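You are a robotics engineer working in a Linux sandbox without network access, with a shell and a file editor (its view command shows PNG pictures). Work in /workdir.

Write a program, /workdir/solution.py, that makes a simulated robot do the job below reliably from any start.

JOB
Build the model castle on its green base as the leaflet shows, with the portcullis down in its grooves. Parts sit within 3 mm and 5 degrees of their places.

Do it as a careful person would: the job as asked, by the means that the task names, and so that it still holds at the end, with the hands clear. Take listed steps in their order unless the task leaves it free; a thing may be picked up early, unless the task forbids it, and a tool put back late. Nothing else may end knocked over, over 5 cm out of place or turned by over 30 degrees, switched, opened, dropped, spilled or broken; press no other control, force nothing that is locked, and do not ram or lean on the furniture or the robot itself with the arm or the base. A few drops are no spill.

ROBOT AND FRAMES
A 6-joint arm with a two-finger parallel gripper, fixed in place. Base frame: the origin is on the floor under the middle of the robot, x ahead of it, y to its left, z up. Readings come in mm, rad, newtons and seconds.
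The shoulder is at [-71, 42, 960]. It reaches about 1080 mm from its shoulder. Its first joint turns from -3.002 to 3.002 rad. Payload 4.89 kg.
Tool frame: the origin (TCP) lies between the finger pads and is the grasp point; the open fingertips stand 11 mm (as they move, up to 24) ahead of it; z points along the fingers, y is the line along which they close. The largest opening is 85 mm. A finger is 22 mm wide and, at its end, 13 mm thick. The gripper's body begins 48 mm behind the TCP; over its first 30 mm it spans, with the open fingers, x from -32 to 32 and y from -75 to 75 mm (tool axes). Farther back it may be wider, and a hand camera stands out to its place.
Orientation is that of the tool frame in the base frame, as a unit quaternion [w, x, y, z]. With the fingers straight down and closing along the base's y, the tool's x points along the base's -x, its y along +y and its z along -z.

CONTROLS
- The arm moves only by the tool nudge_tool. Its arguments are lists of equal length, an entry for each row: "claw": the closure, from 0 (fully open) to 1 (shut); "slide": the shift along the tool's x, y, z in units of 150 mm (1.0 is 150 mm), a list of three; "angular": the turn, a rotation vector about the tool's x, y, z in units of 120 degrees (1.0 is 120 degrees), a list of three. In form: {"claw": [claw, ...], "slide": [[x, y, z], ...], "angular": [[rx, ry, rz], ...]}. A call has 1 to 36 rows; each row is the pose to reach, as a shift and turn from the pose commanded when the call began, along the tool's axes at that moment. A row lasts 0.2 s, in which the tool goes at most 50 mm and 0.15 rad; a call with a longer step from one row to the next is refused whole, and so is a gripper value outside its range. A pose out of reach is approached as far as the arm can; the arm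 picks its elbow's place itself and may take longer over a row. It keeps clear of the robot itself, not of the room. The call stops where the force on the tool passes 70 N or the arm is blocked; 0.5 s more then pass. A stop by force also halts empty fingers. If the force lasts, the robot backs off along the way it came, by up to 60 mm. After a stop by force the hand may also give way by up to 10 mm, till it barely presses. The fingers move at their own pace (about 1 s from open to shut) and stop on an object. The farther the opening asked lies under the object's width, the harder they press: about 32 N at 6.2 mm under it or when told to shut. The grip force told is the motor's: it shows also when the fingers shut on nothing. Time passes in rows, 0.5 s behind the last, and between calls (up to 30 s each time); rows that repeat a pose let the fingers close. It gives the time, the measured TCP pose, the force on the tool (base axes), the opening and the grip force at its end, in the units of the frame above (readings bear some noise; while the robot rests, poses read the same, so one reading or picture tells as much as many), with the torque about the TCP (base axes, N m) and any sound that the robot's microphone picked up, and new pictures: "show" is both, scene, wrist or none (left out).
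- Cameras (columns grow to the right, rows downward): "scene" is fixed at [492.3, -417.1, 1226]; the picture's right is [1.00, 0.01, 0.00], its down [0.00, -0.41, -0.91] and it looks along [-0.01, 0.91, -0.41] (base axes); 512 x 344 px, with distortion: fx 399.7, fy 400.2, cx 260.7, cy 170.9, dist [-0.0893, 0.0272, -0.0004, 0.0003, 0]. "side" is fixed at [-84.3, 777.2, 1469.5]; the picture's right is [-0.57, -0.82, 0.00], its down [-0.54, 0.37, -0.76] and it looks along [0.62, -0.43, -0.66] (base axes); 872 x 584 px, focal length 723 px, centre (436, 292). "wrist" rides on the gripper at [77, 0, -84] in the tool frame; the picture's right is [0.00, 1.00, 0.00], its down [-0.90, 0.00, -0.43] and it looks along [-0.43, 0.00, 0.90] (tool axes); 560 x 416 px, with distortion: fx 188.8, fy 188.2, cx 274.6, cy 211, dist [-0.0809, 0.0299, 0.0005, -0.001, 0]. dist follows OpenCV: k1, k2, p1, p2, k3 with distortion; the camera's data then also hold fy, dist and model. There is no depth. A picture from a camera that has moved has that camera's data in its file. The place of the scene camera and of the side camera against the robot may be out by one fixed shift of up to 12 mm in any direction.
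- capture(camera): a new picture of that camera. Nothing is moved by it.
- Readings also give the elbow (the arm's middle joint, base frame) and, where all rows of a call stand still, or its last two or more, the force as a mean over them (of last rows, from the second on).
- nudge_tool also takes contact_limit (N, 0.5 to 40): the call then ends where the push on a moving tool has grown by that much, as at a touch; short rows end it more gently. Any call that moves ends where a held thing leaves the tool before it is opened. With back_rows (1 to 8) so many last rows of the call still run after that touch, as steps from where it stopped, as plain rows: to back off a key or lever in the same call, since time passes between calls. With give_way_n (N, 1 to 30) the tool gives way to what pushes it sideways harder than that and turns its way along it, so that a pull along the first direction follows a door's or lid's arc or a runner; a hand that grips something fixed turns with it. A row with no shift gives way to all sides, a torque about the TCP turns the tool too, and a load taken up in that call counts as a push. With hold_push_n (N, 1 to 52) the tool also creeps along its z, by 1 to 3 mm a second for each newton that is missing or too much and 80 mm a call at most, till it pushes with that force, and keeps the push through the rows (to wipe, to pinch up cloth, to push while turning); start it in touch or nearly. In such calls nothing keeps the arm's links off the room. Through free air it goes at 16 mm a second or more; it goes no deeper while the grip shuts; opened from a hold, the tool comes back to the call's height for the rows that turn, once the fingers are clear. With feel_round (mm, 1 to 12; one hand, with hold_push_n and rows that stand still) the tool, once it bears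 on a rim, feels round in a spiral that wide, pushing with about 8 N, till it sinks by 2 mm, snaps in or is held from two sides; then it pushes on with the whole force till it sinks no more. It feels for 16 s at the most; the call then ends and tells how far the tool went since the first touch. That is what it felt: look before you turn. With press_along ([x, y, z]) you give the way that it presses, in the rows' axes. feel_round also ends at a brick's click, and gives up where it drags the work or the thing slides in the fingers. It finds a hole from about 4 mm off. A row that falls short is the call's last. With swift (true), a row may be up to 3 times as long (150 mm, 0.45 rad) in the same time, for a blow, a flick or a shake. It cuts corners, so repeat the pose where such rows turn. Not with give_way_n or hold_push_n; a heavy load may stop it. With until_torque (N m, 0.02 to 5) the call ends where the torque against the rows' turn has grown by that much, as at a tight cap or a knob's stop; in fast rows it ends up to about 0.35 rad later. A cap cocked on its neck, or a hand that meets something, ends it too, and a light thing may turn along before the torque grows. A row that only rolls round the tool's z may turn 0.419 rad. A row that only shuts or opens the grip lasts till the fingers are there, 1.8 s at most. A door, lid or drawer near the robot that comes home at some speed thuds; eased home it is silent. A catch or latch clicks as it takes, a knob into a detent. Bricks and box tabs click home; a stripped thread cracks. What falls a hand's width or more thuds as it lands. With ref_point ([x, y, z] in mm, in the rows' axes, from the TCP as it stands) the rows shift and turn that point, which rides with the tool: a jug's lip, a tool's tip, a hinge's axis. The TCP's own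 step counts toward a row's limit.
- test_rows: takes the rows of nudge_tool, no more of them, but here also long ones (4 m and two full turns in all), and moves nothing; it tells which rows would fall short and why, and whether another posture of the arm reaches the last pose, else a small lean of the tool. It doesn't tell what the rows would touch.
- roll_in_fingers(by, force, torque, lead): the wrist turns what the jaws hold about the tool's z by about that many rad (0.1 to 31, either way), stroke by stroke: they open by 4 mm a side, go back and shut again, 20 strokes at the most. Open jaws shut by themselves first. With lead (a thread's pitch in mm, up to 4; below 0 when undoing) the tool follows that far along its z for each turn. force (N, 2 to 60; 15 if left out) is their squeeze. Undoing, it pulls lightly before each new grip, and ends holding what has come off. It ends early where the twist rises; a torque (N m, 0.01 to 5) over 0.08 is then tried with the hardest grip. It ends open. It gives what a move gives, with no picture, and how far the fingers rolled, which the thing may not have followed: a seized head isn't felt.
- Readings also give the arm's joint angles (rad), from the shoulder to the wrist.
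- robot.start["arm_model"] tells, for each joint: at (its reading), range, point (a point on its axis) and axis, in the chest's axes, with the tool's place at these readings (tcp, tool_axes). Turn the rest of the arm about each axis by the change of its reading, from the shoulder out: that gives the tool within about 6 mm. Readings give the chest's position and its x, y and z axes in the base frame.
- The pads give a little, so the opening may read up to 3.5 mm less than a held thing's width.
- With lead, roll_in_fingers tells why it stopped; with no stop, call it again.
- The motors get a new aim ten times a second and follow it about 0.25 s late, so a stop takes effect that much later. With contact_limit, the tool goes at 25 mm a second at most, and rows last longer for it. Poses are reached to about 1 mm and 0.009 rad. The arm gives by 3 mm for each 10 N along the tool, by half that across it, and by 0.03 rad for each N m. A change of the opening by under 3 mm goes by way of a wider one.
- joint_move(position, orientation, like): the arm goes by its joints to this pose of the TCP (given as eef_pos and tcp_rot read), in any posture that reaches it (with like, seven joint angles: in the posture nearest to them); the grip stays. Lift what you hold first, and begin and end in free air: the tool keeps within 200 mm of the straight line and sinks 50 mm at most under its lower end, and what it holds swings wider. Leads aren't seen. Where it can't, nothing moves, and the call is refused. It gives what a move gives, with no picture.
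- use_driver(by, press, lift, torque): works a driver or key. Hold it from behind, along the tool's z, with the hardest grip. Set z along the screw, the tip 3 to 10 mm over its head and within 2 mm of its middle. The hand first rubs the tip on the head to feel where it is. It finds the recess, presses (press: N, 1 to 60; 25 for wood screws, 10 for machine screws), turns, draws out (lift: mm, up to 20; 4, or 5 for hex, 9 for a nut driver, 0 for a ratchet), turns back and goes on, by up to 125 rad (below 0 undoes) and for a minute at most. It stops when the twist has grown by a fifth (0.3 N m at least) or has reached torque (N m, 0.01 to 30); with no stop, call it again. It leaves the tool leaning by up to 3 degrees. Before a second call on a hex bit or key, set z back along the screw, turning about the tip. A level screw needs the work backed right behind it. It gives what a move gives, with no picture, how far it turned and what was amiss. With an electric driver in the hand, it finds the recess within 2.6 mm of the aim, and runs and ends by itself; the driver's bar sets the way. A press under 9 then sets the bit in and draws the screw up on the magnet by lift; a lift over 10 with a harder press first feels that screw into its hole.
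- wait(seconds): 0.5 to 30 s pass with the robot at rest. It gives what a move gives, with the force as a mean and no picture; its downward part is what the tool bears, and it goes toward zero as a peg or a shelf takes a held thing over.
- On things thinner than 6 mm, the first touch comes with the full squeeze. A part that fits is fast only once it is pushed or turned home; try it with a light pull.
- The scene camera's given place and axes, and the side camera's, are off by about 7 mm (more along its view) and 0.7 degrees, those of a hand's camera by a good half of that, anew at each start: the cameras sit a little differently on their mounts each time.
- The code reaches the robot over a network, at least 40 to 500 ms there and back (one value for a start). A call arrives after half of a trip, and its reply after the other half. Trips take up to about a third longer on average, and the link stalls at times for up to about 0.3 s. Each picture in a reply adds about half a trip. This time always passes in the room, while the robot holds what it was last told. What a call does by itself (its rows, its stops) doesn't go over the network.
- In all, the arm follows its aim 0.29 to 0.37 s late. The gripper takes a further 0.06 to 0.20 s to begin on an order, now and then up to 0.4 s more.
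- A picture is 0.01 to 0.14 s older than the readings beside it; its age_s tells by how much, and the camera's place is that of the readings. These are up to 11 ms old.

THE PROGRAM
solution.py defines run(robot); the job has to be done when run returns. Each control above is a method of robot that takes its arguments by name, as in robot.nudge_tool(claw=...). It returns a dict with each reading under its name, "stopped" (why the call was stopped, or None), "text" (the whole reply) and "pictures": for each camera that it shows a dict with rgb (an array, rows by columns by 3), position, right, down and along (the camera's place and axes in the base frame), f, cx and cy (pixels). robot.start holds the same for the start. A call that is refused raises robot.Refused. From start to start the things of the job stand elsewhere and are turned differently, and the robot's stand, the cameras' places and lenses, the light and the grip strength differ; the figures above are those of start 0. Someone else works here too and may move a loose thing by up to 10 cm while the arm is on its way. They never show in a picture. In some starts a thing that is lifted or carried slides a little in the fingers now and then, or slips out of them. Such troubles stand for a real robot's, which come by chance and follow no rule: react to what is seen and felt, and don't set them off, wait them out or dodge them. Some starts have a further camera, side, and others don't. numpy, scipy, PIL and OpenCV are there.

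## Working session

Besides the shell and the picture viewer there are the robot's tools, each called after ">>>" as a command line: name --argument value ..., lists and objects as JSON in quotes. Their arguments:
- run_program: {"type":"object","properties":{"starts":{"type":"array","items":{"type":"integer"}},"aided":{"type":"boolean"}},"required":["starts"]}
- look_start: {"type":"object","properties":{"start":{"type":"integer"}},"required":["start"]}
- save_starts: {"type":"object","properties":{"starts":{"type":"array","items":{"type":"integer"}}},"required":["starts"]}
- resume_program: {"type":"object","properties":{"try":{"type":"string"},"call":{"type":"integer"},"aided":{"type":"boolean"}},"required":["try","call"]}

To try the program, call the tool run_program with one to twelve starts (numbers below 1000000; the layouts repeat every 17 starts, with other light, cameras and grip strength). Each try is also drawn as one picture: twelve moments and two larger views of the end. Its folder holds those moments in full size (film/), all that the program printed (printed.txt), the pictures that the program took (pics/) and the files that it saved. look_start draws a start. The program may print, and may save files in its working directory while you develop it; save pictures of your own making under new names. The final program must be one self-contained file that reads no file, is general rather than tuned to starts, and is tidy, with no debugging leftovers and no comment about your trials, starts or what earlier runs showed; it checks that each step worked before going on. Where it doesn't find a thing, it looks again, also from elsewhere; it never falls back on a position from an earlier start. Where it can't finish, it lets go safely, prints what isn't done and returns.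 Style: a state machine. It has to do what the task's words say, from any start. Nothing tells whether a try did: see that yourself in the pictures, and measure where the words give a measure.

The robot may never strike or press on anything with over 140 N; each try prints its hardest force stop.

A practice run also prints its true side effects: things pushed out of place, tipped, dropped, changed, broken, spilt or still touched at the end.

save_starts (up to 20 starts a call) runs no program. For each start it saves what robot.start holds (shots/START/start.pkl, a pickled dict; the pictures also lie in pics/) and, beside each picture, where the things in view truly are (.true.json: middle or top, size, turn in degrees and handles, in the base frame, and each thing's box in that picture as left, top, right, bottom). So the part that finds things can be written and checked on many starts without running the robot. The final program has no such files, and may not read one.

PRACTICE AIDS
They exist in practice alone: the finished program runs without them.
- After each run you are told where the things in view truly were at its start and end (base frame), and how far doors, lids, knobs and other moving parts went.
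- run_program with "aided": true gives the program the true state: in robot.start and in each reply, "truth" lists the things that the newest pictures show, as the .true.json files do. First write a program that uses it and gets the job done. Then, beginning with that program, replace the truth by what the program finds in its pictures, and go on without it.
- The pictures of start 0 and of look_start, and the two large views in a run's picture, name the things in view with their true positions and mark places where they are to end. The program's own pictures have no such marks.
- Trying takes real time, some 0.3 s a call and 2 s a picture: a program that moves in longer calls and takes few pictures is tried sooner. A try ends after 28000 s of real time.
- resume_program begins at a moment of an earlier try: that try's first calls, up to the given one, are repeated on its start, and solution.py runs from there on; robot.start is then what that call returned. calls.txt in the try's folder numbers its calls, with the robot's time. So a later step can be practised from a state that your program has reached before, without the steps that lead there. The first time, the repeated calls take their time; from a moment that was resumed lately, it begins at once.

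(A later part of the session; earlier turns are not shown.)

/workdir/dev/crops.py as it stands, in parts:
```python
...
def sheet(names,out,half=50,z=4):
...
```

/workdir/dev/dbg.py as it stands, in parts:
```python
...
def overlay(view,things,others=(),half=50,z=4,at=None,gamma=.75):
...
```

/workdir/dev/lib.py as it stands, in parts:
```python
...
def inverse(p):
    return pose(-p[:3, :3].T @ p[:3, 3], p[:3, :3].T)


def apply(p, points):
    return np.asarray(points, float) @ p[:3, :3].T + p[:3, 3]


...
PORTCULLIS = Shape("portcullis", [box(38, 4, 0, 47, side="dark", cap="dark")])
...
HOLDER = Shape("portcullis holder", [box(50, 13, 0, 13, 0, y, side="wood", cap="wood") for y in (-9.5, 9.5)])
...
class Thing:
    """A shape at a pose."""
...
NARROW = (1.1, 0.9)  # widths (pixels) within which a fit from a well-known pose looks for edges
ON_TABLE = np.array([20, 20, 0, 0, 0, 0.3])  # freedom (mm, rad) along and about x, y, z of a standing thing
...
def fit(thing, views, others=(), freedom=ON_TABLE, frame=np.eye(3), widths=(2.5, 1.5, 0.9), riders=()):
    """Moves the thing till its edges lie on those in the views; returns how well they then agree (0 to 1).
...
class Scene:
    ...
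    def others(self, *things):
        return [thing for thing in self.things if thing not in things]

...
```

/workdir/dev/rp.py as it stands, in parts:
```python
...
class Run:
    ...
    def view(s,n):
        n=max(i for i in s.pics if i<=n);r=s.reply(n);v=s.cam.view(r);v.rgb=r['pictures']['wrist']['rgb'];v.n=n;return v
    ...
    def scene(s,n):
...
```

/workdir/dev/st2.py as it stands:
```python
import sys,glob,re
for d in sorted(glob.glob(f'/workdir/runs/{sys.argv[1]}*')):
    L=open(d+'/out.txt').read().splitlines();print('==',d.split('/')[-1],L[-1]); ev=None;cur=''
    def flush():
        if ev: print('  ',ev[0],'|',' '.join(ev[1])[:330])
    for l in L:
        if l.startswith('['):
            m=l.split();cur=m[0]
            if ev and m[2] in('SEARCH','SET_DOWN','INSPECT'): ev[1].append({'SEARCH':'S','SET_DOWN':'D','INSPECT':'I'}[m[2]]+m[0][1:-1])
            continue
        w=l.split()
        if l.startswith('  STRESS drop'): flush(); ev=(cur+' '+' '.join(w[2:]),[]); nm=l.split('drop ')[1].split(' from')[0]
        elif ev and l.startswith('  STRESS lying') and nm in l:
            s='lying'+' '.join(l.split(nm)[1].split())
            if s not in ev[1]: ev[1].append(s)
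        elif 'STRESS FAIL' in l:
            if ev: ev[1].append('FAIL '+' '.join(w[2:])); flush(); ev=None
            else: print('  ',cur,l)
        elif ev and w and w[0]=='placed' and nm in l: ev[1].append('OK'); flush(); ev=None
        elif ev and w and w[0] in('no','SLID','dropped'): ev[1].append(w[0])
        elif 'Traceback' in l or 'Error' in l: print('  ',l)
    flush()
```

>>> run_program --starts '[240,241,242,243,244,245]' --aided true

```text
start 240: the program ran to its end; ended at 2816 s after 943 calls; force stops 0; side effects: none; picture: runs/028_start240/film.png
truly, at the start (base frame, mm): castle base middle [514.0, 302.0, 752.0], turned -44.0 degrees; tall tower drum middle [451.0, 638.0, 768.0], turned 44.0 degrees; tall tower drum middle [591.0, 582.0, 768.0], turned -123.0 degrees; tall tower drum middle [799.0, 382.0, 768.0], turned -91.0 degrees; tall tower drum middle [847.0, 288.0, 768.0], turned 31.0 degrees; short tower drum middle [357.0, 380.0, 757.0], turned -142.0 degrees; red cone roof middle [505.0, 593.0, 761.0], turned 141.0 degrees; round battlement middle [278.0, 453.0, 749.0], turned -167.0 degrees; short castle wall middle [339.0, 522.0, 761.0], turned -129.0 degrees; gate pier middle [543.0, 694.0, 767.0], turned -170.0 degrees; short tower drum middle [639.0, 421.0, 757.0], turned 70.0 degrees; red cone roof middle [792.0, 225.0, 761.0], turned -121.0 degrees; round battlement middle [629.0, 168.0, 749.0], turned 84.0 degrees; short castle wall middle [654.0, 93.0, 761.0], turned 56.0 degrees; gate pier middle [961.0, 400.0, 767.0], turned 50.0 degrees; long castle wall middle [731.0, 476.0, 761.0], turned 129.0 degrees
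truly, at the end (base frame, mm): castle base middle [514.0, 302.0, 752.0], turned -44.0 degrees; tall tower drum middle [411.0, 318.0, 786.0], turned 26.0 degrees; tall tower drum middle [494.0, 405.0, 786.0], turned -123.0 degrees; tall tower drum middle [616.0, 287.0, 786.0], turned -58.0 degrees; tall tower drum middle [533.0, 200.0, 786.0], turned 15.0 degrees; short tower drum middle [494.0, 405.0, 825.0], turned -113.0 degrees; red cone roof middle [494.0, 404.0, 857.0], turned 121.0 degrees; round battlement middle [410.0, 318.0, 817.0], turned -178.0 degrees; short castle wall middle [452.0, 362.0, 779.0], turned -134.0 degrees; gate pier middle [444.0, 287.0, 785.0], turned 136.0 degrees; short tower drum middle [616.0, 287.0, 825.0], turned 68.0 degrees; red cone roof middle [616.0, 287.0, 857.0], turned -106.0 degrees; round battlement middle [533.0, 201.0, 817.0], turned 91.0 degrees; short castle wall middle [575.0, 244.0, 779.0], turned 46.0 degrees; gate pier middle [501.0, 232.0, 785.0], turned -44.0 degrees; long castle wall middle [555.0, 345.0, 779.0], turned 136.0 degrees
148 s: the keep has slipped out of the fingers.
400 s: the tall drum has slipped out of the fingers.
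600 s: the long wall has slipped out of the fingers.
872 s: the gate pier has slipped out of the fingers.
937 s: the gate pier is not as it was seen.
1296 s: the gate pier has slipped out of the fingers.
1642 s: the portcullis has slipped out of the fingers.
1721 s: the portcullis has slid in the fingers.
2019 s: the battlement has slipped out of the fingers.
2332 s: the cone roof has slipped out of the fingers.
2535 s: the turret has slipped out of the fingers.

start 241: the program ran to its end; ended at 2577 s after 1023 calls; force stops 0; side effects: none; picture: runs/028_start241/film.png
truly, at the start (base frame, mm): castle base middle [441.0, 452.0, 752.0], turned -48.0 degrees; tall tower drum middle [359.0, 828.0, 768.0], turned -52.0 degrees; tall tower drum middle [434.0, 693.0, 768.0], turned 119.0 degrees; tall tower drum middle [668.0, 513.0, 768.0], turned -63.0 degrees; tall tower drum middle [742.0, 485.0, 768.0], turned -47.0 degrees; short tower drum middle [371.0, 629.0, 757.0], turned 160.0 degrees; red cone roof middle [449.0, 804.0, 761.0], turned 131.0 degrees; round battlement middle [198.0, 595.0, 749.0], turned -16.0 degrees; short castle wall middle [263.0, 685.0, 761.0], turned -141.0 degrees; gate pier middle [282.0, 532.0, 767.0], turned 111.0 degrees; short tower drum middle [774.0, 430.0, 757.0], turned -51.0 degrees; red cone roof middle [574.0, 548.0, 761.0], turned 50.0 degrees; round battlement middle [636.0, 365.0, 749.0], turned -114.0 degrees; short castle wall middle [600.0, 260.0, 761.0], turned -94.0 degrees; gate pier middle [559.0, 334.0, 767.0], turned 135.0 degrees; long castle wall middle [511.0, 640.0, 761.0], turned -166.0 degrees
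truly, at the end (base frame, mm): castle base middle [440.0, 452.0, 752.0], turned -48.0 degrees; tall tower drum middle [339.0, 476.0, 786.0], turned -63.0 degrees; tall tower drum middle [429.0, 556.0, 786.0], turned 105.0 degrees; tall tower drum middle [541.0, 428.0, 786.0], turned -61.0 degrees; tall tower drum middle [452.0, 348.0, 786.0], turned -69.0 degrees; short tower drum middle [429.0, 556.0, 825.0], turned 130.0 degrees; red cone roof middle [541.0, 429.0, 857.0], turned 56.0 degrees; round battlement middle [339.0, 475.0, 817.0], turned 85.0 degrees; short castle wall middle [384.0, 516.0, 779.0], turned -138.0 degrees; gate pier middle [369.0, 442.0, 785.0], turned 131.0 degrees; short tower drum middle [541.0, 429.0, 825.0], turned -64.0 degrees; red cone roof middle [429.0, 556.0, 857.0], turned 53.0 degrees; round battlement middle [452.0, 348.0, 817.0], turned 132.0 degrees; short castle wall middle [508.0, 343.0, 761.0], turned -108.0 degrees; gate pier middle [422.0, 382.0, 785.0], turned -50.0 degrees; long castle wall middle [485.0, 492.0, 779.0], turned -49.0 degrees
119 s: the keep has slipped out of the fingers.
289 s: the tall drum has slipped out of the fingers.
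402 s: the tall drum has slipped out of the fingers.
520 s: the tall drum has slipped out of the fingers.
696 s: the short wall has slipped out of the fingers.
795 s: the short wall cannot be gripped where it seems to be.
816 s: the short wall cannot be gripped where it seems to be.
921 s: the gate pier has slid in the fingers.
1591 s: the battlement has slipped out of the fingers.
1703 s: the short wall is not in its place.
1703 s: the battlement is not in its place.
1775 s: the battlement has not gone home.
2074 s: the short drum has slipped out of the fingers.
2410 s: the turret has slipped out of the fingers.

start 242: the program ran to its end; ended at 2873 s after 981 calls; force stops 0; side effects: cs storey1 on the floor; picture: runs/028_start242/film.png
truly, at the start (base frame, mm): castle base middle [536.0, 361.0, 752.0], turned -46.0 degrees; tall tower drum middle [416.0, 696.0, 768.0], turned -53.0 degrees; tall tower drum middle [571.0, 517.0, 768.0], turned -133.0 degrees; tall tower drum middle [776.0, 447.0, 768.0], turned 118.0 degrees; tall tower drum middle [838.0, 348.0, 768.0], turned 144.0 degrees; short tower drum middle [306.0, 569.0, 757.0], turned -44.0 degrees; red cone roof middle [471.0, 577.0, 761.0], turned 169.0 degrees; round battlement middle [340.0, 474.0, 749.0], turned -127.0 degrees; short castle wall middle [505.0, 656.0, 761.0], turned 129.0 degrees; gate pier middle [401.0, 762.0, 767.0], turned 74.0 degrees; short tower drum middle [785.0, 317.0, 757.0], turned -45.0 degrees; red cone roof middle [730.0, 391.0, 761.0], turned -35.0 degrees; round battlement middle [615.0, 169.0, 749.0], turned 128.0 degrees; short castle wall middle [741.0, 204.0, 761.0], turned -139.0 degrees; gate pier middle [712.0, 298.0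, 767.0], turned -9.0 degrees; long castle wall middle [615.0, 629.0, 761.0], turned 139.0 degrees
truly, at the end (base frame, mm): castle base middle [536.0, 361.0, 752.0], turned -46.0 degrees; tall tower drum middle [434.0, 380.0, 786.0], turned -123.0 degrees; tall tower drum middle [520.0, 464.0, 786.0], turned -112.0 degrees; tall tower drum middle [552.0, 258.0, 786.0], turned 65.0 degrees; tall tower drum middle [638.0, 341.0, 786.0], turned 145.0 degrees; short tower drum middle [520.0, 463.0, 825.0], turned -26.0 degrees; red cone roof middle [474.0, 570.0, 761.0], turned 172.0 degrees; round battlement middle [552.0, 258.0, 817.0], turned 179.0 degrees; short castle wall middle [478.0, 422.0, 779.0], turned 44.0 degrees; gate pier middle [521.0, 291.0, 785.0], turned -47.0 degrees; short tower drum middle [1160.0, 174.0, 17.0], turned 63.0 degrees; red cone roof middle [520.0, 464.0, 857.0], turned -31.0 degrees; round battlement middle [434.0, 381.0, 817.0], turned 89.0 degrees; short castle wall middle [595.0, 299.0, 779.0], turned -136.0 degrees; gate pier middle [465.0, 348.0, 785.0], turned 134.0 degrees; long castle wall middle [579.0, 402.0, 779.0], turned -46.0 degrees
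170 s: the tall drum has slipped out of the fingers.
280 s: the tall drum has slipped out of the fingers.
405 s: the tall drum has slipped out of the fingers.
692 s: the tall drum has slipped out of the fingers.
981 s: the long wall has slipped out of the fingers.
1512 s: the portcullis has slipped out of the fingers.
1680 s: the battlement is not as it was seen.
1751 s: the battlement has slipped out of the fingers.
1933 s: the short drum has slipped out of the fingers.
2050 s: the short drum has slipped out of the fingers.
2442 s: the short drum is gone from its place.
2598 s: the cone roof has slipped out of the fingers.
2697 s: the keep roof has slipped out of the fingers.
2816 s: the turret has slipped out of the fingers.
2834 s: the turret cannot be gripped where it seems to be.

start 243: the program ran to its end; ended at 2195 s after 872 calls; force stops 0; side effects: none; picture: runs/028_start243/film.png
truly, at the start (base frame, mm): castle base middle [414.0, 428.0, 752.0], turned -45.0 degrees; tall tower drum middle [332.0, 623.0, 768.0], turned -169.0 degrees; tall tower drum middle [451.0, 595.0, 768.0], turned -146.0 degrees; tall tower drum middle [677.0, 461.0, 768.0], turned 155.0 degrees; tall tower drum middle [727.0, 375.0, 768.0], turned -40.0 degrees; short tower drum middle [336.0, 832.0, 757.0], turned -31.0 degrees; red cone roof middle [163.0, 568.0, 761.0], turned -39.0 degrees; round battlement middle [224.0, 501.0, 749.0], turned 81.0 degrees; short castle wall middle [234.0, 613.0, 761.0], turned -15.0 degrees; gate pier middle [329.0, 719.0, 767.0], turned -165.0 degrees; short tower drum middle [794.0, 443.0, 757.0], turned -101.0 degrees; red cone roof middle [460.0, 244.0, 761.0], turned 61.0 degrees; round battlement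 middle [528.0, 198.0, 749.0], turned -15.0 degrees; short castle wall middle [650.0, 365.0, 761.0], turned 111.0 degrees; gate pier middle [574.0, 286.0, 767.0], turned 21.0 degrees; long castle wall middle [537.0, 657.0, 761.0], turned 122.0 degrees
truly, at the end (base frame, mm): castle base middle [414.0, 428.0, 752.0], turned -45.0 degrees; tall tower drum middle [311.0, 445.0, 786.0], turned 172.0 degrees; tall tower drum middle [396.0, 530.0, 786.0], turned -146.0 degrees; tall tower drum middle [516.0, 410.0, 786.0], turned 153.0 degrees; tall tower drum middle [431.0, 325.0, 786.0], turned -29.0 degrees; short tower drum middle [396.0, 530.0, 825.0], turned 14.0 degrees; red cone roof middle [396.0, 530.0, 857.0], turned 31.0 degrees; round battlement middle [311.0, 445.0, 817.0], turned 135.0 degrees; short castle wall middle [353.0, 488.0, 779.0], turned 45.0 degrees; gate pier middle [400.0, 357.0, 785.0], turned -45.0 degrees; short tower drum middle [516.0, 410.0, 825.0], turned -132.0 degrees; red cone roof middle [515.0, 410.0, 857.0], turned 148.0 degrees; round battlement middle [431.0, 325.0, 817.0], turned -90.0 degrees; short castle wall middle [474.0, 368.0, 779.0], turned 45.0 degrees; gate pier middle [343.0, 414.0, 785.0], turned 136.0 degrees; long castle wall middle [456.0, 470.0, 779.0], turned -45.0 degrees
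392 s: the long wall has slipped out of the fingers.
525 s: the short wall has slid in the fingers.
535 s: the short wall has slid in the fingers.
625 s: the short wall has not gone home.
706 s: the short wall has slipped out of the fingers.
1166 s: the portcullis has slipped out of the fingers.
1184 s: the portcullis cannot be gripped where it seems to be.
1354 s: the battlement has slipped out of the fingers.
1694 s: the cone roof has slipped out of the fingers.
1966 s: the keep roof has slipped out of the fingers.

start 244: the program ran to its end; ended at 2906 s after 1171 calls; force stops 0; side effects: none; picture: runs/028_start244/film.png
truly, at the start (base frame, mm): castle base middle [430.0, 388.0, 752.0], turned -39.0 degrees; tall tower drum middle [444.0, 696.0, 768.0], turned -91.0 degrees; tall tower drum middle [345.0, 691.0, 768.0], turned -137.0 degrees; tall tower drum middle [829.0, 394.0, 768.0], turned -49.0 degrees; tall tower drum middle [752.0, 431.0, 768.0], turned 142.0 degrees; short tower drum middle [408.0, 781.0, 757.0], turned -145.0 degrees; red cone roof middle [394.0, 631.0, 761.0], turned -43.0 degrees; round battlement middle [259.0, 470.0, 749.0], turned 174.0 degrees; short castle wall middle [278.0, 585.0, 761.0], turned -136.0 degrees; gate pier middle [632.0, 552.0, 767.0], turned 125.0 degrees; short tower drum middle [627.0, 295.0, 757.0], turned 130.0 degrees; red cone roof middle [704.0, 333.0, 761.0], turned -176.0 degrees; round battlement middle [568.0, 159.0, 749.0], turned 169.0 degrees; short castle wall middle [605.0, 246.0, 761.0], turned 142.0 degrees; gate pier middle [525.0, 233.0, 767.0], turned 34.0 degrees; long castle wall middle [525.0, 615.0, 761.0], turned -37.0 degrees
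truly, at the end (base frame, mm): castle base middle [430.0, 387.0, 752.0], turned -40.0 degrees; tall tower drum middle [403.0, 487.0, 786.0], turned -120.0 degrees; tall tower drum middle [456.0, 286.0, 786.0], turned -74.0 degrees; tall tower drum middle [533.0, 379.0, 786.0], turned -95.0 degrees; tall tower drum middle [325.0, 395.0, 786.0], turned -74.0 degrees; short tower drum middle [408.0, 781.0, 757.0], turned -145.0 degrees; red cone roof middle [415.0, 646.0, 761.0], turned -48.0 degrees; round battlement middle [259.0, 470.0, 749.0], turned 174.0 degrees; short castle wall middle [495.0, 333.0, 779.0], turned 51.0 degrees; gate pier middle [421.0, 315.0, 785.0], turned -40.0 degrees; short tower drum middle [627.0, 295.0, 757.0], turned 130.0 degrees; red cone roof middle [704.0, 333.0, 761.0], turned -176.0 degrees; round battlement middle [568.0, 159.0, 749.0], turned 169.0 degrees; short castle wall middle [364.0, 441.0, 779.0], turned -130.0 degrees; gate pier middle [360.0, 367.0, 785.0], turned 140.0 degrees; long castle wall middle [468.0, 433.0, 779.0], turned -40.0 degrees
123 s: the keep has slipped out of the fingers.
243 s: the tall drum has slipped out of the fingers.
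454 s: the tall drum has slipped out of the fingers.
960 s: the tall drum has slipped out of the fingers.
1802 s: the short wall was not reached, as the hand touched something.
1893 s: the short wall has slid in the fingers.
1979 s: the short wall has slipped out of the fingers.
2214 s: the gate pier has slipped out of the fingers.
2353 s: the gate pier has slipped out of the fingers.
2569 s: the portcullis has slipped out of the fingers.

start 245: the program ran to its end; ended at 2851 s after 981 calls; force stops 0; side effects: none; picture: runs/028_start245/film.png
truly, at the start (base frame, mm): castle base middle [590.0, 393.0, 752.0], turned -45.0 degrees; tall tower drum middle [639.0, 674.0, 768.0], turned 35.0 degrees; tall tower drum middle [462.0, 621.0, 768.0], turned -171.0 degrees; tall tower drum middle [870.0, 461.0, 768.0], turned -171.0 degrees; tall tower drum middle [929.0, 390.0, 768.0], turned -5.0 degrees; short tower drum middle [507.0, 760.0, 757.0], turned 102.0 degrees; red cone roof middle [575.0, 617.0, 761.0], turned -173.0 degrees; round battlement middle [416.0, 461.0, 749.0], turned -36.0 degrees; short castle wall middle [413.0, 582.0, 761.0], turned 146.0 degrees; gate pier middle [499.0, 556.0, 767.0], turned -178.0 degrees; short tower drum middle [874.0, 342.0, 757.0], turned -39.0 degrees; red cone roof middle [810.0, 364.0, 761.0], turned -45.0 degrees; round battlement middle [747.0, 183.0, 749.0], turned -25.0 degrees; short castle wall middle [823.0, 244.0, 761.0], turned -7.0 degrees; gate pier middle [760.0, 339.0, 767.0], turned -25.0 degrees; long castle wall middle [770.0, 547.0, 761.0], turned 153.0 degrees
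truly, at the end (base frame, mm): castle base middle [590.0, 393.0, 752.0], turned -45.0 degrees; tall tower drum middle [693.0, 375.0, 786.0], turned 4.0 degrees; tall tower drum middle [572.0, 495.0, 786.0], turned -170.0 degrees; tall tower drum middle [608.0, 290.0, 786.0], turned -141.0 degrees; tall tower drum middle [487.0, 410.0, 786.0], turned 12.0 degrees; short tower drum middle [573.0, 495.0, 825.0], turned 86.0 degrees; red cone roof middle [573.0, 495.0, 857.0], turned -180.0 degrees; round battlement middle [488.0, 411.0, 817.0], turned -90.0 degrees; short castle wall middle [530.0, 453.0, 779.0], turned -135.0 degrees; gate pier middle [576.0, 322.0, 785.0], turned -45.0 degrees; short tower drum middle [693.0, 375.0, 825.0], turned 15.0 degrees; red cone roof middle [693.0, 375.0, 857.0], turned -90.0 degrees; round battlement middle [608.0, 290.0, 817.0], turned 45.0 degrees; short castle wall middle [651.0, 332.0, 779.0], turned 45.0 degrees; gate pier middle [519.0, 379.0, 785.0], turned 135.0 degrees; long castle wall middle [633.0, 435.0, 779.0], turned 135.0 degrees
108 s: the keep is gone from its place.
273 s: the tall drum has slipped out of the fingers.
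767 s: the gate pier has slipped out of the fingers.
1114 s: the portcullis is not as it was seen.
1140 s: the portcullis is not as it was seen.
1165 s: the portcullis is not as it was seen.
1190 s: the portcullis is not as it was seen.
1216 s: the portcullis is not as it was seen.
1241 s: the portcullis is not as it was seen.
1267 s: the portcullis is not as it was seen.
1293 s: the portcullis is not as it was seen.
1326 s: the lintel has slipped out of the fingers.
1442 s: the battlement has slipped out of the fingers.
1612 s: the battlement has not gone home.
1621 s: the battlement has not gone home.
1808 s: the battlement has not gone home.
1817 s: the battlement has not gone home.
1913 s: the battlement has not gone home.
1924 s: the battlement has not gone home.
2024 s: the battlement has not gone home.
2033 s: the battlement has not gone home.
2136 s: the battlement has not gone home.
2145 s: the battlement has not gone home.
2310 s: the short drum has slipped out of the fingers.
2672 s: the turret has slipped out of the fingers.
```

```bash
cd /workdir/dev; python3 st2.py 028; tail -25 ../runs/028_start244/out.txt; grep -n "portcullis" ../runs/028_start245/out.txt | head -20
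```

```text
== 028_start240 cpu 1129 calls 943
   [44] keep from [150. 155. 56.] | dropped S48 OK
   [134] tall drum from [-235. 146. 48.] | dropped S138 OK
   [200] long wall from [ 22. 198. 94.] | dropped S204 OK
   [301] gate pier from [-201. 219. 67.] | dropped S305 lying[ 0. -1. 0.] [-98. 253. 9.] no S318 lying[ 0. -1. 0.] [-18. 229. 9.] D336 S342 OK
   [418] gate pier from [132. 123. 63.] | dropped S422 lying[0.5 0.8 0. ] [145. 66. 21.] D438 S444 lying[0. 1. 0.] [100. 160. 9.] D462 S470 OK
   [517] portcullis from [-111. -16. 86.] | dropped S521 lying[0. 0.9 0.4] [-248. 4. 10.] D538 SLID D557 D576 D593 S603 lying[0. 0. 1.] [ 0. -56. 41.] FAIL portcullis I cannot get hold of the portcullis
   [671] battlement from [141. -35. 84.] | dropped S675 OK
   [791] cone roof from [223. 125. 53.] | dropped S795 OK
   [863] turret from [-161. 10. 52.] | dropped S867 lying[0. 1. 0.] [-137. 6. 11.] D884 S890 lying[0. 1. 0.] [-171. 99. 11.] D906 S912 OK
== 028_start241 cpu 1127 calls 1023
   [41] keep from [ 32. 232. 46.] | dropped S45 OK
   [112] tall drum from [ 93. 124. 42.] | dropped S116 OK
   [156] tall drum from [-326. 180. 33.] | dropped S160 OK
   [202] tall drum from [173. 123. 62.] | dropped S206 lying[-0.3 0.5 0.8] [171. 126. 33.] OK
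   [280] short wall from [141. -5. 80.] | dropped S284 lying[-0.2 0.9 0.3] [126. -22. 21.] OK
   [460]   STRESS FAIL short wall I could not find a missing part
   [609] battlement from [139. 7. 68.] | dropped S613 I645 OK
   [651]   STRESS FAIL short wall I could not find a missing part
   [809] short drum from [-179. 65. 56.] | dropped S813 OK
   [963] turret from [211. 185. 62.] | dropped S967 lying[0. 1. 0.] [169. 207. 11.] D984 S991 OK
== 028_start242 cpu 1187 calls 981
   [63] tall drum from [-85. 60. 55.] | dropped S67 lying[ 0. -0. 1.] [-85. 61. 47.] OK
   [106] tall drum from [ 93. 127. 59.] | dropped S110 lying[0. 1. 0.] [ 72. 167. 20.] OK
   [149] tall drum from [-221. 58. 64.] | dropped S153 lying[0. 1. 0.] [ 73. 166. 20.] OK
   [240] tall drum from [-180. 41. 76.] | dropped S244 lying[0. 1. 0.] [-187. 63. 20.] D259 S265 lying[0. 1. 0.] [-292. 81. 20.] D284 S291 OK
   [330] long wall from [-103. 200. 51.] | dropped S334 lying[0. 1. 0.] [-111. 215. 7.] D351 S358 lying[-1. 0. 0.] [-292. 83. 64.] D374 S380 OK
   [530] portcullis from [-142. -13. 59.] | dropped S534 OK
   [621] battlement from [129. -71. 97.] | dropped S625 OK
   [694] short drum from [-202. 18. 61.] | dropped S698 lying[-0. -0. 1.] [-203. 17. 31.] OK
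   [735] short drum from [130. 95. 88.] | dropped S739 S745 S768 S791 S814 lying[ 0.1 0.9 -0.5] [ 12. -83. 40.] S839 S845 S868 FAIL short drum I could not find a missing part
   [878] cone roof from [-193. 101. 86.] | dropped S882 OK
   [925] keep roof from [ 22. 104. 86.] | dropped S929 lying[ 0.4 -0. 0.9] [ 20. 114. 19.] OK
   [964] turret from [ 53. 5. 123.] | dropped S968 lying[0. 1. 0.] [41. 36. 29.] S974 lying[0. 1. 0.] [41. 35. 29.] FAIL turret I cannot get hold of the turret
== 028_start243 cpu 732 calls 872
   [300] short wall from [118. 17. 83.] | dropped S304 lying[0. 1. 0.] [152. 15. 7.] D320 S325 lying[0. 1. 0.] [199. 162. 7.] D344 D365 S370 OK
   [480] portcullis from [-102. -20. 92.] | dropped S484 lying[0. 0. 1.] [-105. -19. 41.] S490 FAIL portcullis I cannot get hold of the portcullis
   [542] battlement from [-161. -76. 72.] | dropped S546 OK
   [693] cone roof from [132. -35. 110.] | dropped S697 lying[ 0. 0.8 -0.5] [227. -4. 12.] D713 S718 lying[ 0. 0.8 -0.5] [210. 97. 12.] D736 S742 OK
   [790] keep roof from [ 95. 136. 135.] | dropped S794 OK
== 028_start244 cpu 1431 calls 1171
   [41] keep from [145. 231. 100.] | dropped S45 OK
   [86] tall drum from [-194. 135. 70.] | dropped S90 S96 OK
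   [154] tall drum from [163. 167. 45.] | dropped S158 lying[0. 1. 0.] [186. 127. 20.] S165 OK
   [319] tall drum from [184. 173. 27.] | dropped S323 S330 OK
   [661] short wall from [-57. 185. 43.] | dropped S665 lying[0. 1. 0.] [-46. 182. 7.] D683 S691 OK
   [762] gate pier from [160. -57. 57.] | dropped S766 OK
   [821] gate pier from [ 50. 165. 49.] | dropped S825 lying[0. 1. 0.] [ 75. 206. 9.] D847 S853 OK
   [899] portcullis from [-159. 22. 39.] | dropped S903 lying[-1. -0.1 -0.1] [-159. 22. 41.] D921 D942 D961 D979 D995 D1012 D1026 D1044 D1062 D1081 D1097 D1114 D1132 FAIL portcullis I could not set the part down for a new grip
== 028_start245 cpu 968 calls 981
   [93] tall drum from [148. 243. 107.] | dropped S97 lying[0. 1. 0.] [193. 216. 20.] OK
   [283] gate pier from [-125. 8. 85.] | dropped S287 lying[0. 1. 0.] [-136. 30. 9.] OK
   [453]   STRESS FAIL portcullis I could not find a missing part
   [463] lintel from [ 76. -60. 100.] | dropped S467 lying[ 0.1 -0.1 1. ] [ 71. -61. 87.] OK
   [500] battlement from [-85. -59. 106.] | dropped S504 S510 D558 S565 S572 D616 S621 lying[ 0. -0. -1.] [-86. -59. 70.] D649 S653 D680 S685 D716 S721 FAIL battlement I could not find a missing part
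   [781] short drum from [187. 129. 67.] | dropped S785 lying[0. 1. 0.] [216. 129. 21.] D804 S810 OK
   [920] turret from [ 94. 127. 120.] | dropped S924 lying[0. 1. 0.] [ 10. 210. 11.] D941 S948 OK
  set down True [ -0.4  -0.7 -11.5]
  set down True [ -1.2   0.4 -11.6]
  set down True [  0.3  -0.4 -11.4]
[1114] 2845s SET_DOWN portcullis
  set down at [-207.   37.   46.] 7.4
  set down True [  0.6  -0.6 -11.2]
  set down True [ -0.5   1.2 -11.5]
  set down True [  0.5  -0.3 -11.2]
  set down True [  0.3   0.5 -10.3]
  set down True [ -0.3  -0.2 -11.4]
[1132] 2863s SET_DOWN portcullis
  STRESS FAIL portcullis I could not set the part down for a new grip
  set down at [-207.   37.   46.] 7.4
  set down True [  0.8   0.8 -11.5]
  set down True [ -0.3   0.8 -11.4]
  set down True [ -0.5  -0.1 -11.7]
  set down True [ -1.2  -0.2 -11.5]
  set down True [ -0.3  -0.5 -11.6]
  set down at [-207.   37.   46.] 7.4
  set down True [ -0.5   0.5 -11.6]
  set down True [ -0.8   0.1 -11.5]
  set down True [ -1.6  -0.  -11.6]
  set down True [ -0.3   0.4 -10.4]
  set down True [  0.4   0.4 -11.4]
cpu 1431 calls 1171
312:[395] 1106s APPROACH portcullis
314:[397] 1114s SEARCH portcullis
316:[404] 1135s PLAN portcullis
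318:[404] 1135s APPROACH portcullis
320:[405] 1140s SEARCH portcullis
322:[412] 1161s PLAN portcullis
324:[412] 1161s APPROACH portcullis
326:[413] 1165s SEARCH portcullis
328:[420] 1186s PLAN portcullis
330:[420] 1186s APPROACH portcullis
332:[421] 1190s SEARCH portcullis
334:[428] 1211s PLAN portcullis
336:[428] 1211s APPROACH portcullis
338:[429] 1216s SEARCH portcullis
340:[436] 1237s PLAN portcullis
342:[436] 1237s APPROACH portcullis
344:[437] 1241s SEARCH portcullis
346:[444] 1262s PLAN portcullis
348:[444] 1262s APPROACH portcullis
350:[445] 1267s SEARCH portcullis
```

```bash
cd /workdir/dev; sed -n 225,335p ../runs/028_start245/out.txt | cut -c1-220; cat dbg.py; cat rp.py; cat t66.py; ls ../runs/028_start245/pics | head -3
```

```text
  closed 18.0 18 [-0.1 -0.4 -0.2] [-0.2 -0.1  0.4]
[282] 754s LIFT gate pier
  in hand 0.89 [-0.1  0.1  0. ] [-0.1 -0.1 -0.1] 20.8 like 0.90 0.10
[283] 757s CARRY gate pier
  STRESS drop gate pier from [-125.    8.   85.]
  dropped gate pier [  1. -79.  86.]
[287] 767s SEARCH gate pier
  confirm gate pier [(90, -136, 30, 9, 430), (90, -143, 30, 9, 427), (90, -139, 33, 9, 401), (90, -143, 30, 9, 400), (90, -143, 30, 9, 400), (90, -143, 30, 9, 392), (90, -143, 30, 9, 391), (92, -143, 30, 8, 370), (90, -1
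  search [] TRUTH gate pier [-8. -0. -0.] tilt 90
  STRESS lying gate pier [0. 1. 0.] [-136.   30.    9.]
[293] 784s PLAN gate pier
  errand [158.  82.   0.] cost 9.8 open 40 lean 16 
[293] 784s APPROACH gate pier
  follow 0.84 0.3 0.4 col 0.93 bare 0.0
[295] 821s GRASP gate pier
  follow 0.85 0.3 0.0 col 0.93 bare 0.0
  closed 17.9 18 [-0.1  0.1 -0.7] [ 0.8 -0.3 -0.5]
[302] 832s LIFT gate pier
  in hand 0.84 [-0.2  0.1 -0. ] [-0.2 -0.2 -0.1] 21.0 like 0.96 0.12
[303] 834s CARRY gate pier
  in hand 0.87 [-0.2  0.3  0.1] [-0.4  0.1  0.2] 21.0 like 0.70 0.20
  castle 0.82 [0.2 0.2] 0.0
[305] 850s SEAT gate pier
  in hand 0.86 [0.3 0.2 0.1] [-0.3  0.6  0.1] 20.9 like 0.68 0.18
  castle 0.83 [-0.4 -0.1] -0.1
  over [-0.3 -0.3  8.5] None
  press [ 0.2 -0.2 -0.1] [0.5 0.2 0.6] stop
[317] 866s RELEASE gate pier
  castle 0.82 [0.3 0. ] 0.0
  TRUTH gate pier [-8. -0. -0.] tilt 90
  placed gate pier 0.81 [-0.1 -0.   0.5] 0.2
[321] 873s PLAN gate pier
  errand [-163.   31.    9.] cost 54.9 open 52 lean 0 NOTE detour
[321] 873s APPROACH gate pier
  follow 0.76 0.6 0.2 col 0.79 bare 0.0
[323] 883s GRASP gate pier
  follow 0.71 0.2 0.4 col 0.73 bare 0.0
  closed 48.1 48.0 [0.3 0.2 0.1] [-1.1  0.  -0.7]
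[331] 896s LIFT gate pier
  in hand 0.66 [-0. -0. -0.] [ 0.   0.1 -0.1] 20.7 like 0.95 0.25
[332] 898s SET_DOWN gate pier
  set down at [-240.   68.   24.] 10.3
  in hand 0.63 [ 0.1 -0.1 -0.2] [ 0.1  0.5 -0.2] 20.4 like 0.87 0.24
  set down True [-0.5 -0.1  0.2]
[338] 920s SEARCH gate pier
  confirm gate pier [(90, -246, 65, 9, 488), (90, -246, 65, 9, 488), (90, -246, 65, 9, 488), (90, -246, 65, 9, 434), (90, -246, 65, 9, 433), (90, -246, 65, 9, 403), (90, -239, 68, 9, 397), (90, -239, 68, 9, 397), (90, -2
  search [] TRUTH gate pier [ 0.  0. -0.] tilt 90
  STRESS lying gate pier [0. 1. 0.] [-246.   65.    9.]
[345] 937s PLAN gate pier
  errand [-221.   77.    9.] cost 34.1 open 70 lean 45 NOTE detour
[345] 937s APPROACH gate pier
  follow 0.88 0.5 0.2 col 0.9 bare 0.0
[346] 970s GRASP gate pier
  follow 0.9 0.2 0.0 col 0.94 bare 0.01
  closed 48.1 48.0 [-0.2 -0.6 -0.2] [-0.9 -0.4  1. ]
[355] 984s LIFT gate pier
  in hand 0.90 [-0.5  0.   0.4] [-0.3 -1.  -0.2] 20.8 like 1.00 0.41
[356] 986s SET_DOWN gate pier
  set down at [-235.   49.   41.] 5.2
  in hand 0.90 [-0.3  0.1  0.5] [-0.5 -1.1  0.3] 20.6 like 0.70 0.31
  set down True [-0.3 -0.2 -0.2]
[361] 1001s SEARCH gate pier
  confirm gate pier [(0, -242, 64, 28, 456), (0, -242, 64, 28, 456), (0, -242, 64, 28, 456), (0, -242, 64, 28, 456), (90, -245, 63, 24, 312), (90, -245, 63, 24, 312), (90, -239, 66, 24, 292), (90, -239, 66, 24, 292), (0,
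  search [] 
[368] 1020s PLAN gate pier
  errand [-242.   64.    0.] cost 10.3 open 40 lean 8 
[368] 1020s APPROACH gate pier
  follow 0.83 0.1 0.3 col 0.85 bare 0.0
[369] 1052s GRASP gate pier
  follow 0.85 0.3 0.0 col 0.61 bare 0.01
  closed 17.9 18 [-0.4 -0.9 -0.4] [-0.7  0.5 -0.9]
[376] 1064s LIFT gate pier
  in hand 0.87 [-0.1  0.2  0.1] [-0.1 -0.   0. ] 20.4 like 0.97 0.10
[377] 1066s CARRY gate pier
  in hand 0.83 [0.3 0.2 0. ] [-0.2  0.3 -0.2] 20.7 like 0.77 0.12
  castle 0.83 [-0.1  0.1] 0.1
[380] 1084s SEAT gate pier
  in hand 0.81 [-0.   0.1 -0. ] [ 0.1 -0.1 -0.3] 20.0 like 0.76 0.15
  castle 0.81 [ 0.3 -0. ] -0.0
  over [ 0.2 -0.6  7.6] None
  press [ 0.5 -0.3 -0.3] [-0.1 -0.6  0.2] stop
[391] 1099s RELEASE gate pier
  castle 0.82 [-0.  -0.2] -0.1
  
  placed gate pier 0.83 [ 0.4 -0.3  0.8] 0.7
[395] 1106s PLAN gate pier
  errand [-178.  -12.    3.] cost 16.9 open 26 lean 0 
[395] 1106s APPROACH portcullis
  follow 0.7 7.3 1.4 col 0.66 bare 0.0
[397] 1114s SEARCH portcullis
  search [] 
[404] 1135s PLAN portcullis
  errand [-178.  -12.    3.] cost 16.9 open 26 lean 0 
[404] 1135s APPROACH portcullis
  follow 0.76 7.8 0.2 col 0.62 bare 0.0
[405] 1140s SEARCH portcullis
  search [] 
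[412] 1161s PLAN portcullis
  errand [-178.  -12.    3.] cost 16.9 open 26 lean 0 
[412] 1161s APPROACH portcullis
  follow 0.67 5.6 3.1 col 0.63 bare 0.0
[413] 1165s SEARCH portcullis
  search [] 
[420] 1186s PLAN portcullis
  errand [-178.  -12.    3.] cost 16.9 open 26 lean 0 
[420] 1186s APPROACH portcullis
  follow 0.73 7.4 0.2 col 0.62 bare 0.0
[421] 1190s SEARCH portcullis
  search [] 
[428] 1211s PLAN portcullis
  errand [-178.  -12.    3.] cost 16.9 open 26 lean 0 
from lib import *
import pickle,glob,json,time
class FakeRobot:
    def __init__(s,start): s.start=start
def mkcam(start): return Camera(Arm(FakeRobot(start)))
def overlay(view,things,others=(),half=50,z=4,at=None,gamma=.75):
    u,v=view.project(things[0].middle if at is None else at)
    M=np.array([[z,0,-(u-half)*z],[0,z,-(v-half)*z]])
    rgb=view.rgb if hasattr(view,'rgb') else tones2rgb(view.tones)
    im=cv2.warpAffine(rgb[...,::-1].copy(),M,(int(2*half*z),int(2*half*z)),flags=cv2.INTER_CUBIC)
    im=(255*(im/255.)**gamma).astype(np.uint8)
    for t in things:
        p=edge_profiles(t,view,[o for o in list(others)+list(things) if o is not t])[0]
        for q in view.project(p)@M[:,:2].T+M[:,2]: cv2.circle(im,tuple(np.round(q*4).astype(int).tolist()),4,(255,0,255),-1,cv2.LINE_AA,2)
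    return im
def tones2rgb(t):
    g=t[...,0]-t[...,1]/7.5+t[...,2]/6
    return np.clip(np.exp(np.dstack([g+t[...,1]/2.5,g,g-t[...,2]/2]))-12,0,255).astype(np.uint8)
def sheet(ims,n,out='/workdir/v/a.png'):
    ims=list(ims)
    while len(ims)%n: ims.append(ims[0]*0)
    cv2.imwrite(out,np.vstack([np.hstack(ims[i:i+n]) for i in range(0,len(ims),n)]))
def load(s,run='009'):
    import os
    L=pickle.load(open(f'/workdir/runs/{run}_start{s}/log.pkl','rb'));cam=mkcam(L[0][1]);f=f'/workdir/dev/c_{run}_{s}.pkl'
    def mk(r): v=cam.view(r);v.rgb=r['pictures']['wrist']['rgb'];return v
    if not os.path.exists(f):
        V=[mk(r) for t,r in L if t=='cal'];tr=L[0][1]['truth'][0]
        b=Thing(BASE,upright(*tr['centre'][:2],740,tr['yaw']*DEG));calibrate(cam,V,b);fit(b,V);pickle.dump((cam.mount,b.pose),open(f,'wb'))
    cam.mount,p=pickle.load(open(f,'rb'))
    cam.learn_colours([mk(r) for t,r in L if t=='cal'],Thing(BASE,p))
    return L,cam,Thing(BASE,p),[mk(r) for t,r in L if t=='sur'],[mk(r) for t,r in L if t in('cal','high')]
from dbg import *
import lib,sys,os
from PIL import Image
lib._OUT.extend([sys.stdout,open('/tmp/allx.txt','w')])
SH={x.name:x for x in vars(lib).values() if isinstance(x,Shape)}
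class Run:
    def __init__(s,name):
        s.dir=sorted(glob.glob(f'/workdir/runs/{name}'))[-1];d=pickle.load(open(s.dir+'/calls.pkl','rb'))
        s.calls,s.snaps=d if isinstance(d,tuple) else (d,[])
        s.files={};k=0;fs=sorted(glob.glob(s.dir+'/pics/*_wrist.png'),key=lambda f:int(f.split('/')[-1].split('_')[0]))
        s.pics=[i for i,c in enumerate(s.calls) if 'wrist' in c[2]['pictures']]
        assert len(fs)==len(s.pics),(len(fs),len(s.pics))
        s.files=dict(zip(s.pics,fs));s.cam=mkcam(s.reply(0))
        if s.snaps: x=s.snaps[-1];s.cam.mount,s.cam.white,s.cam.bare=x['mount'],x['white'],x['bare']
    def reply(s,n):
        r=dict(s.calls[n][2])
        if n in s.files: r['pictures']={'wrist':dict(r['pictures']['wrist'],rgb=np.array(Image.open(s.files[n]).convert('RGB')))}
        return r
    def view(s,n):
        n=max(i for i in s.pics if i<=n);r=s.reply(n);v=s.cam.view(r);v.rgb=r['pictures']['wrist']['rgb'];v.n=n;return v
    def snap(s,n): return [x for x in s.snaps if x['n']<=n][-1]
    def scene(s,n):
        x=s.snap(n);T=lambda t:t and Thing(SH[t[0]],t[1].copy())
        S=Scene(Thing(BASE,x['origin']@upright(520,180,0)));S.base.pose=x['base'].copy()
        for sl,t in zip(S.slots,x['built']): sl.part=T(t)
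        S.loose=[T(t) for t in x['loose']];S.fixed=[T(t) for t in x['fixed']]
        c=[y for y in s.snaps if 'clutter' in y]
        if c: S.clutter,S.table_top=c[0]['clutter'].astype(np.float32),c[0]['top']
        S.part=T(x['part']);S.held=x['held'];S.slot=x['slot'] is not None and S.slots[x['slot']]
        S.loose=[S.part if S.part and np.allclose(t.pose,S.part.pose) else t for t in S.loose]
        return S
    def show(s,ns,cols=3,z=1):
        sheet([cv2.putText(cv2.resize(s.view(n).rgb[...,::-1].copy(),None,fx=z,fy=z,interpolation=cv2.INTER_CUBIC),str(s.view(n).n),(5,20),0,.7,(0,255,255),2) for n in ns],cols)
from rp import *
def redo(name,n):
    """repeat the review of the SEARCH that began at call n"""
    R=Run(name); i=[k for k,x in enumerate(R.snaps) if x['n']==n and x['state']=='SEARCH'][0]; x=R.snaps[i]; end=R.snaps[i+1]['n']
    R.snap=lambda n:x
    S=R.scene(n); V=[R.view(k) for k in R.pics if n<k<=end]; S.holder=next((t for t in S.fixed if t.shape is HOLDER),None)
    for sl in S.slots:
        if sl.part and sl.part.pose[1,3]<-1500: sl.part=None
    if len(V)<8:
        mid=np.mean([v.tool[:3,3] for v in V],0); mid[2]=S.table; chart=S.chart_around(mid,220,2)
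    else: chart=S.chart
    sought=S.loose[-1] if R.snaps[i-1]['state']=='SET_DOWN' else None
    before=list(S.loose); t0=time.time(); print('==',name,n,len(V),'sought',sought and sought.shape.name)
    S.review(Scan(chart,V),sought)
    tr=[c[2]['truth'] for c in R.calls[:end+1] if c[2].get('truth')]
    for t in S.loose:
        if t not in before:
            s=''
            T=[u for u in (tr[-1] if tr else []) if t.shape.name.split()[-1] in u['name']]
            if T: u=min(T,key=lambda u:np.linalg.norm(u['centre']-t.middle)); s=f"truth off {(u['centre']-t.middle).round()} tilt {u.get('tilt')}"
            print('   ->',t.shape.name,apply(inverse(S.base.pose),t.middle).round(),'tilt',round(tilt(t.pose)/DEG),s)
    print('   missing',[s.name for s in FINDING_ORDER if S.missing(s)],round(time.time()-t0),'s',flush=True)
    return R,S,V
if __name__=='__main__':
    for a in sys.argv[1:]:
        r,s,n=a.split(':'); redo(f'{r}_start{s}',int(n))
000_scene.json
000_scene.png
000_side.json
```

```bash
cd /workdir/dev; cat > t90.py <<'E'
from rp import *
R=Run('028_start245'); S=R.scene(404)
P=[t for t in S.loose if t.shape is PORTCULLIS][0]; H=[t for t in S.fixed if t.shape is HOLDER][0]
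ims=[]
for n in (397,399,401,403,405,413):
    v=R.view(n); ims.append(overlay(v,[P,H],half=45,z=5))
sheet(ims,3)
for n in (397,405,413):
    v=R.view(n)
    print(n, 'eye', apply(inverse(P.pose),v.eye).round())
    for w in ((2.5,1.5,.9),NARROW):
        t=Thing(PORTCULLIS,P.pose); a=fit(t,[v],S.others(P),ON_TABLE/4,widths=w); print(w,round(a,2),(inverse(P.pose)@t.pose)[:3,3].round(1))
E
python3 t90.py
```

```text
397 eye [-76.   1. 191.]
(2.5, 1.5, 0.9) 0.71 [-7.7 -0.2  0. ]
(1.1, 0.9) 0.68 [-7.9 -0.5  0. ]
405 eye [-74.  -1. 192.]
(2.5, 1.5, 0.9) 0.76 [-7.8 -0.   0. ]
(1.1, 0.9) 0.66 [-2.8 -0.4  0. ]
413 eye [-75.  -0. 192.]
(2.5, 1.5, 0.9) 0.67 [5.5 0.4 0. ]
(1.1, 0.9) 0.62 [ 1.4 -0.3  0. ]
```

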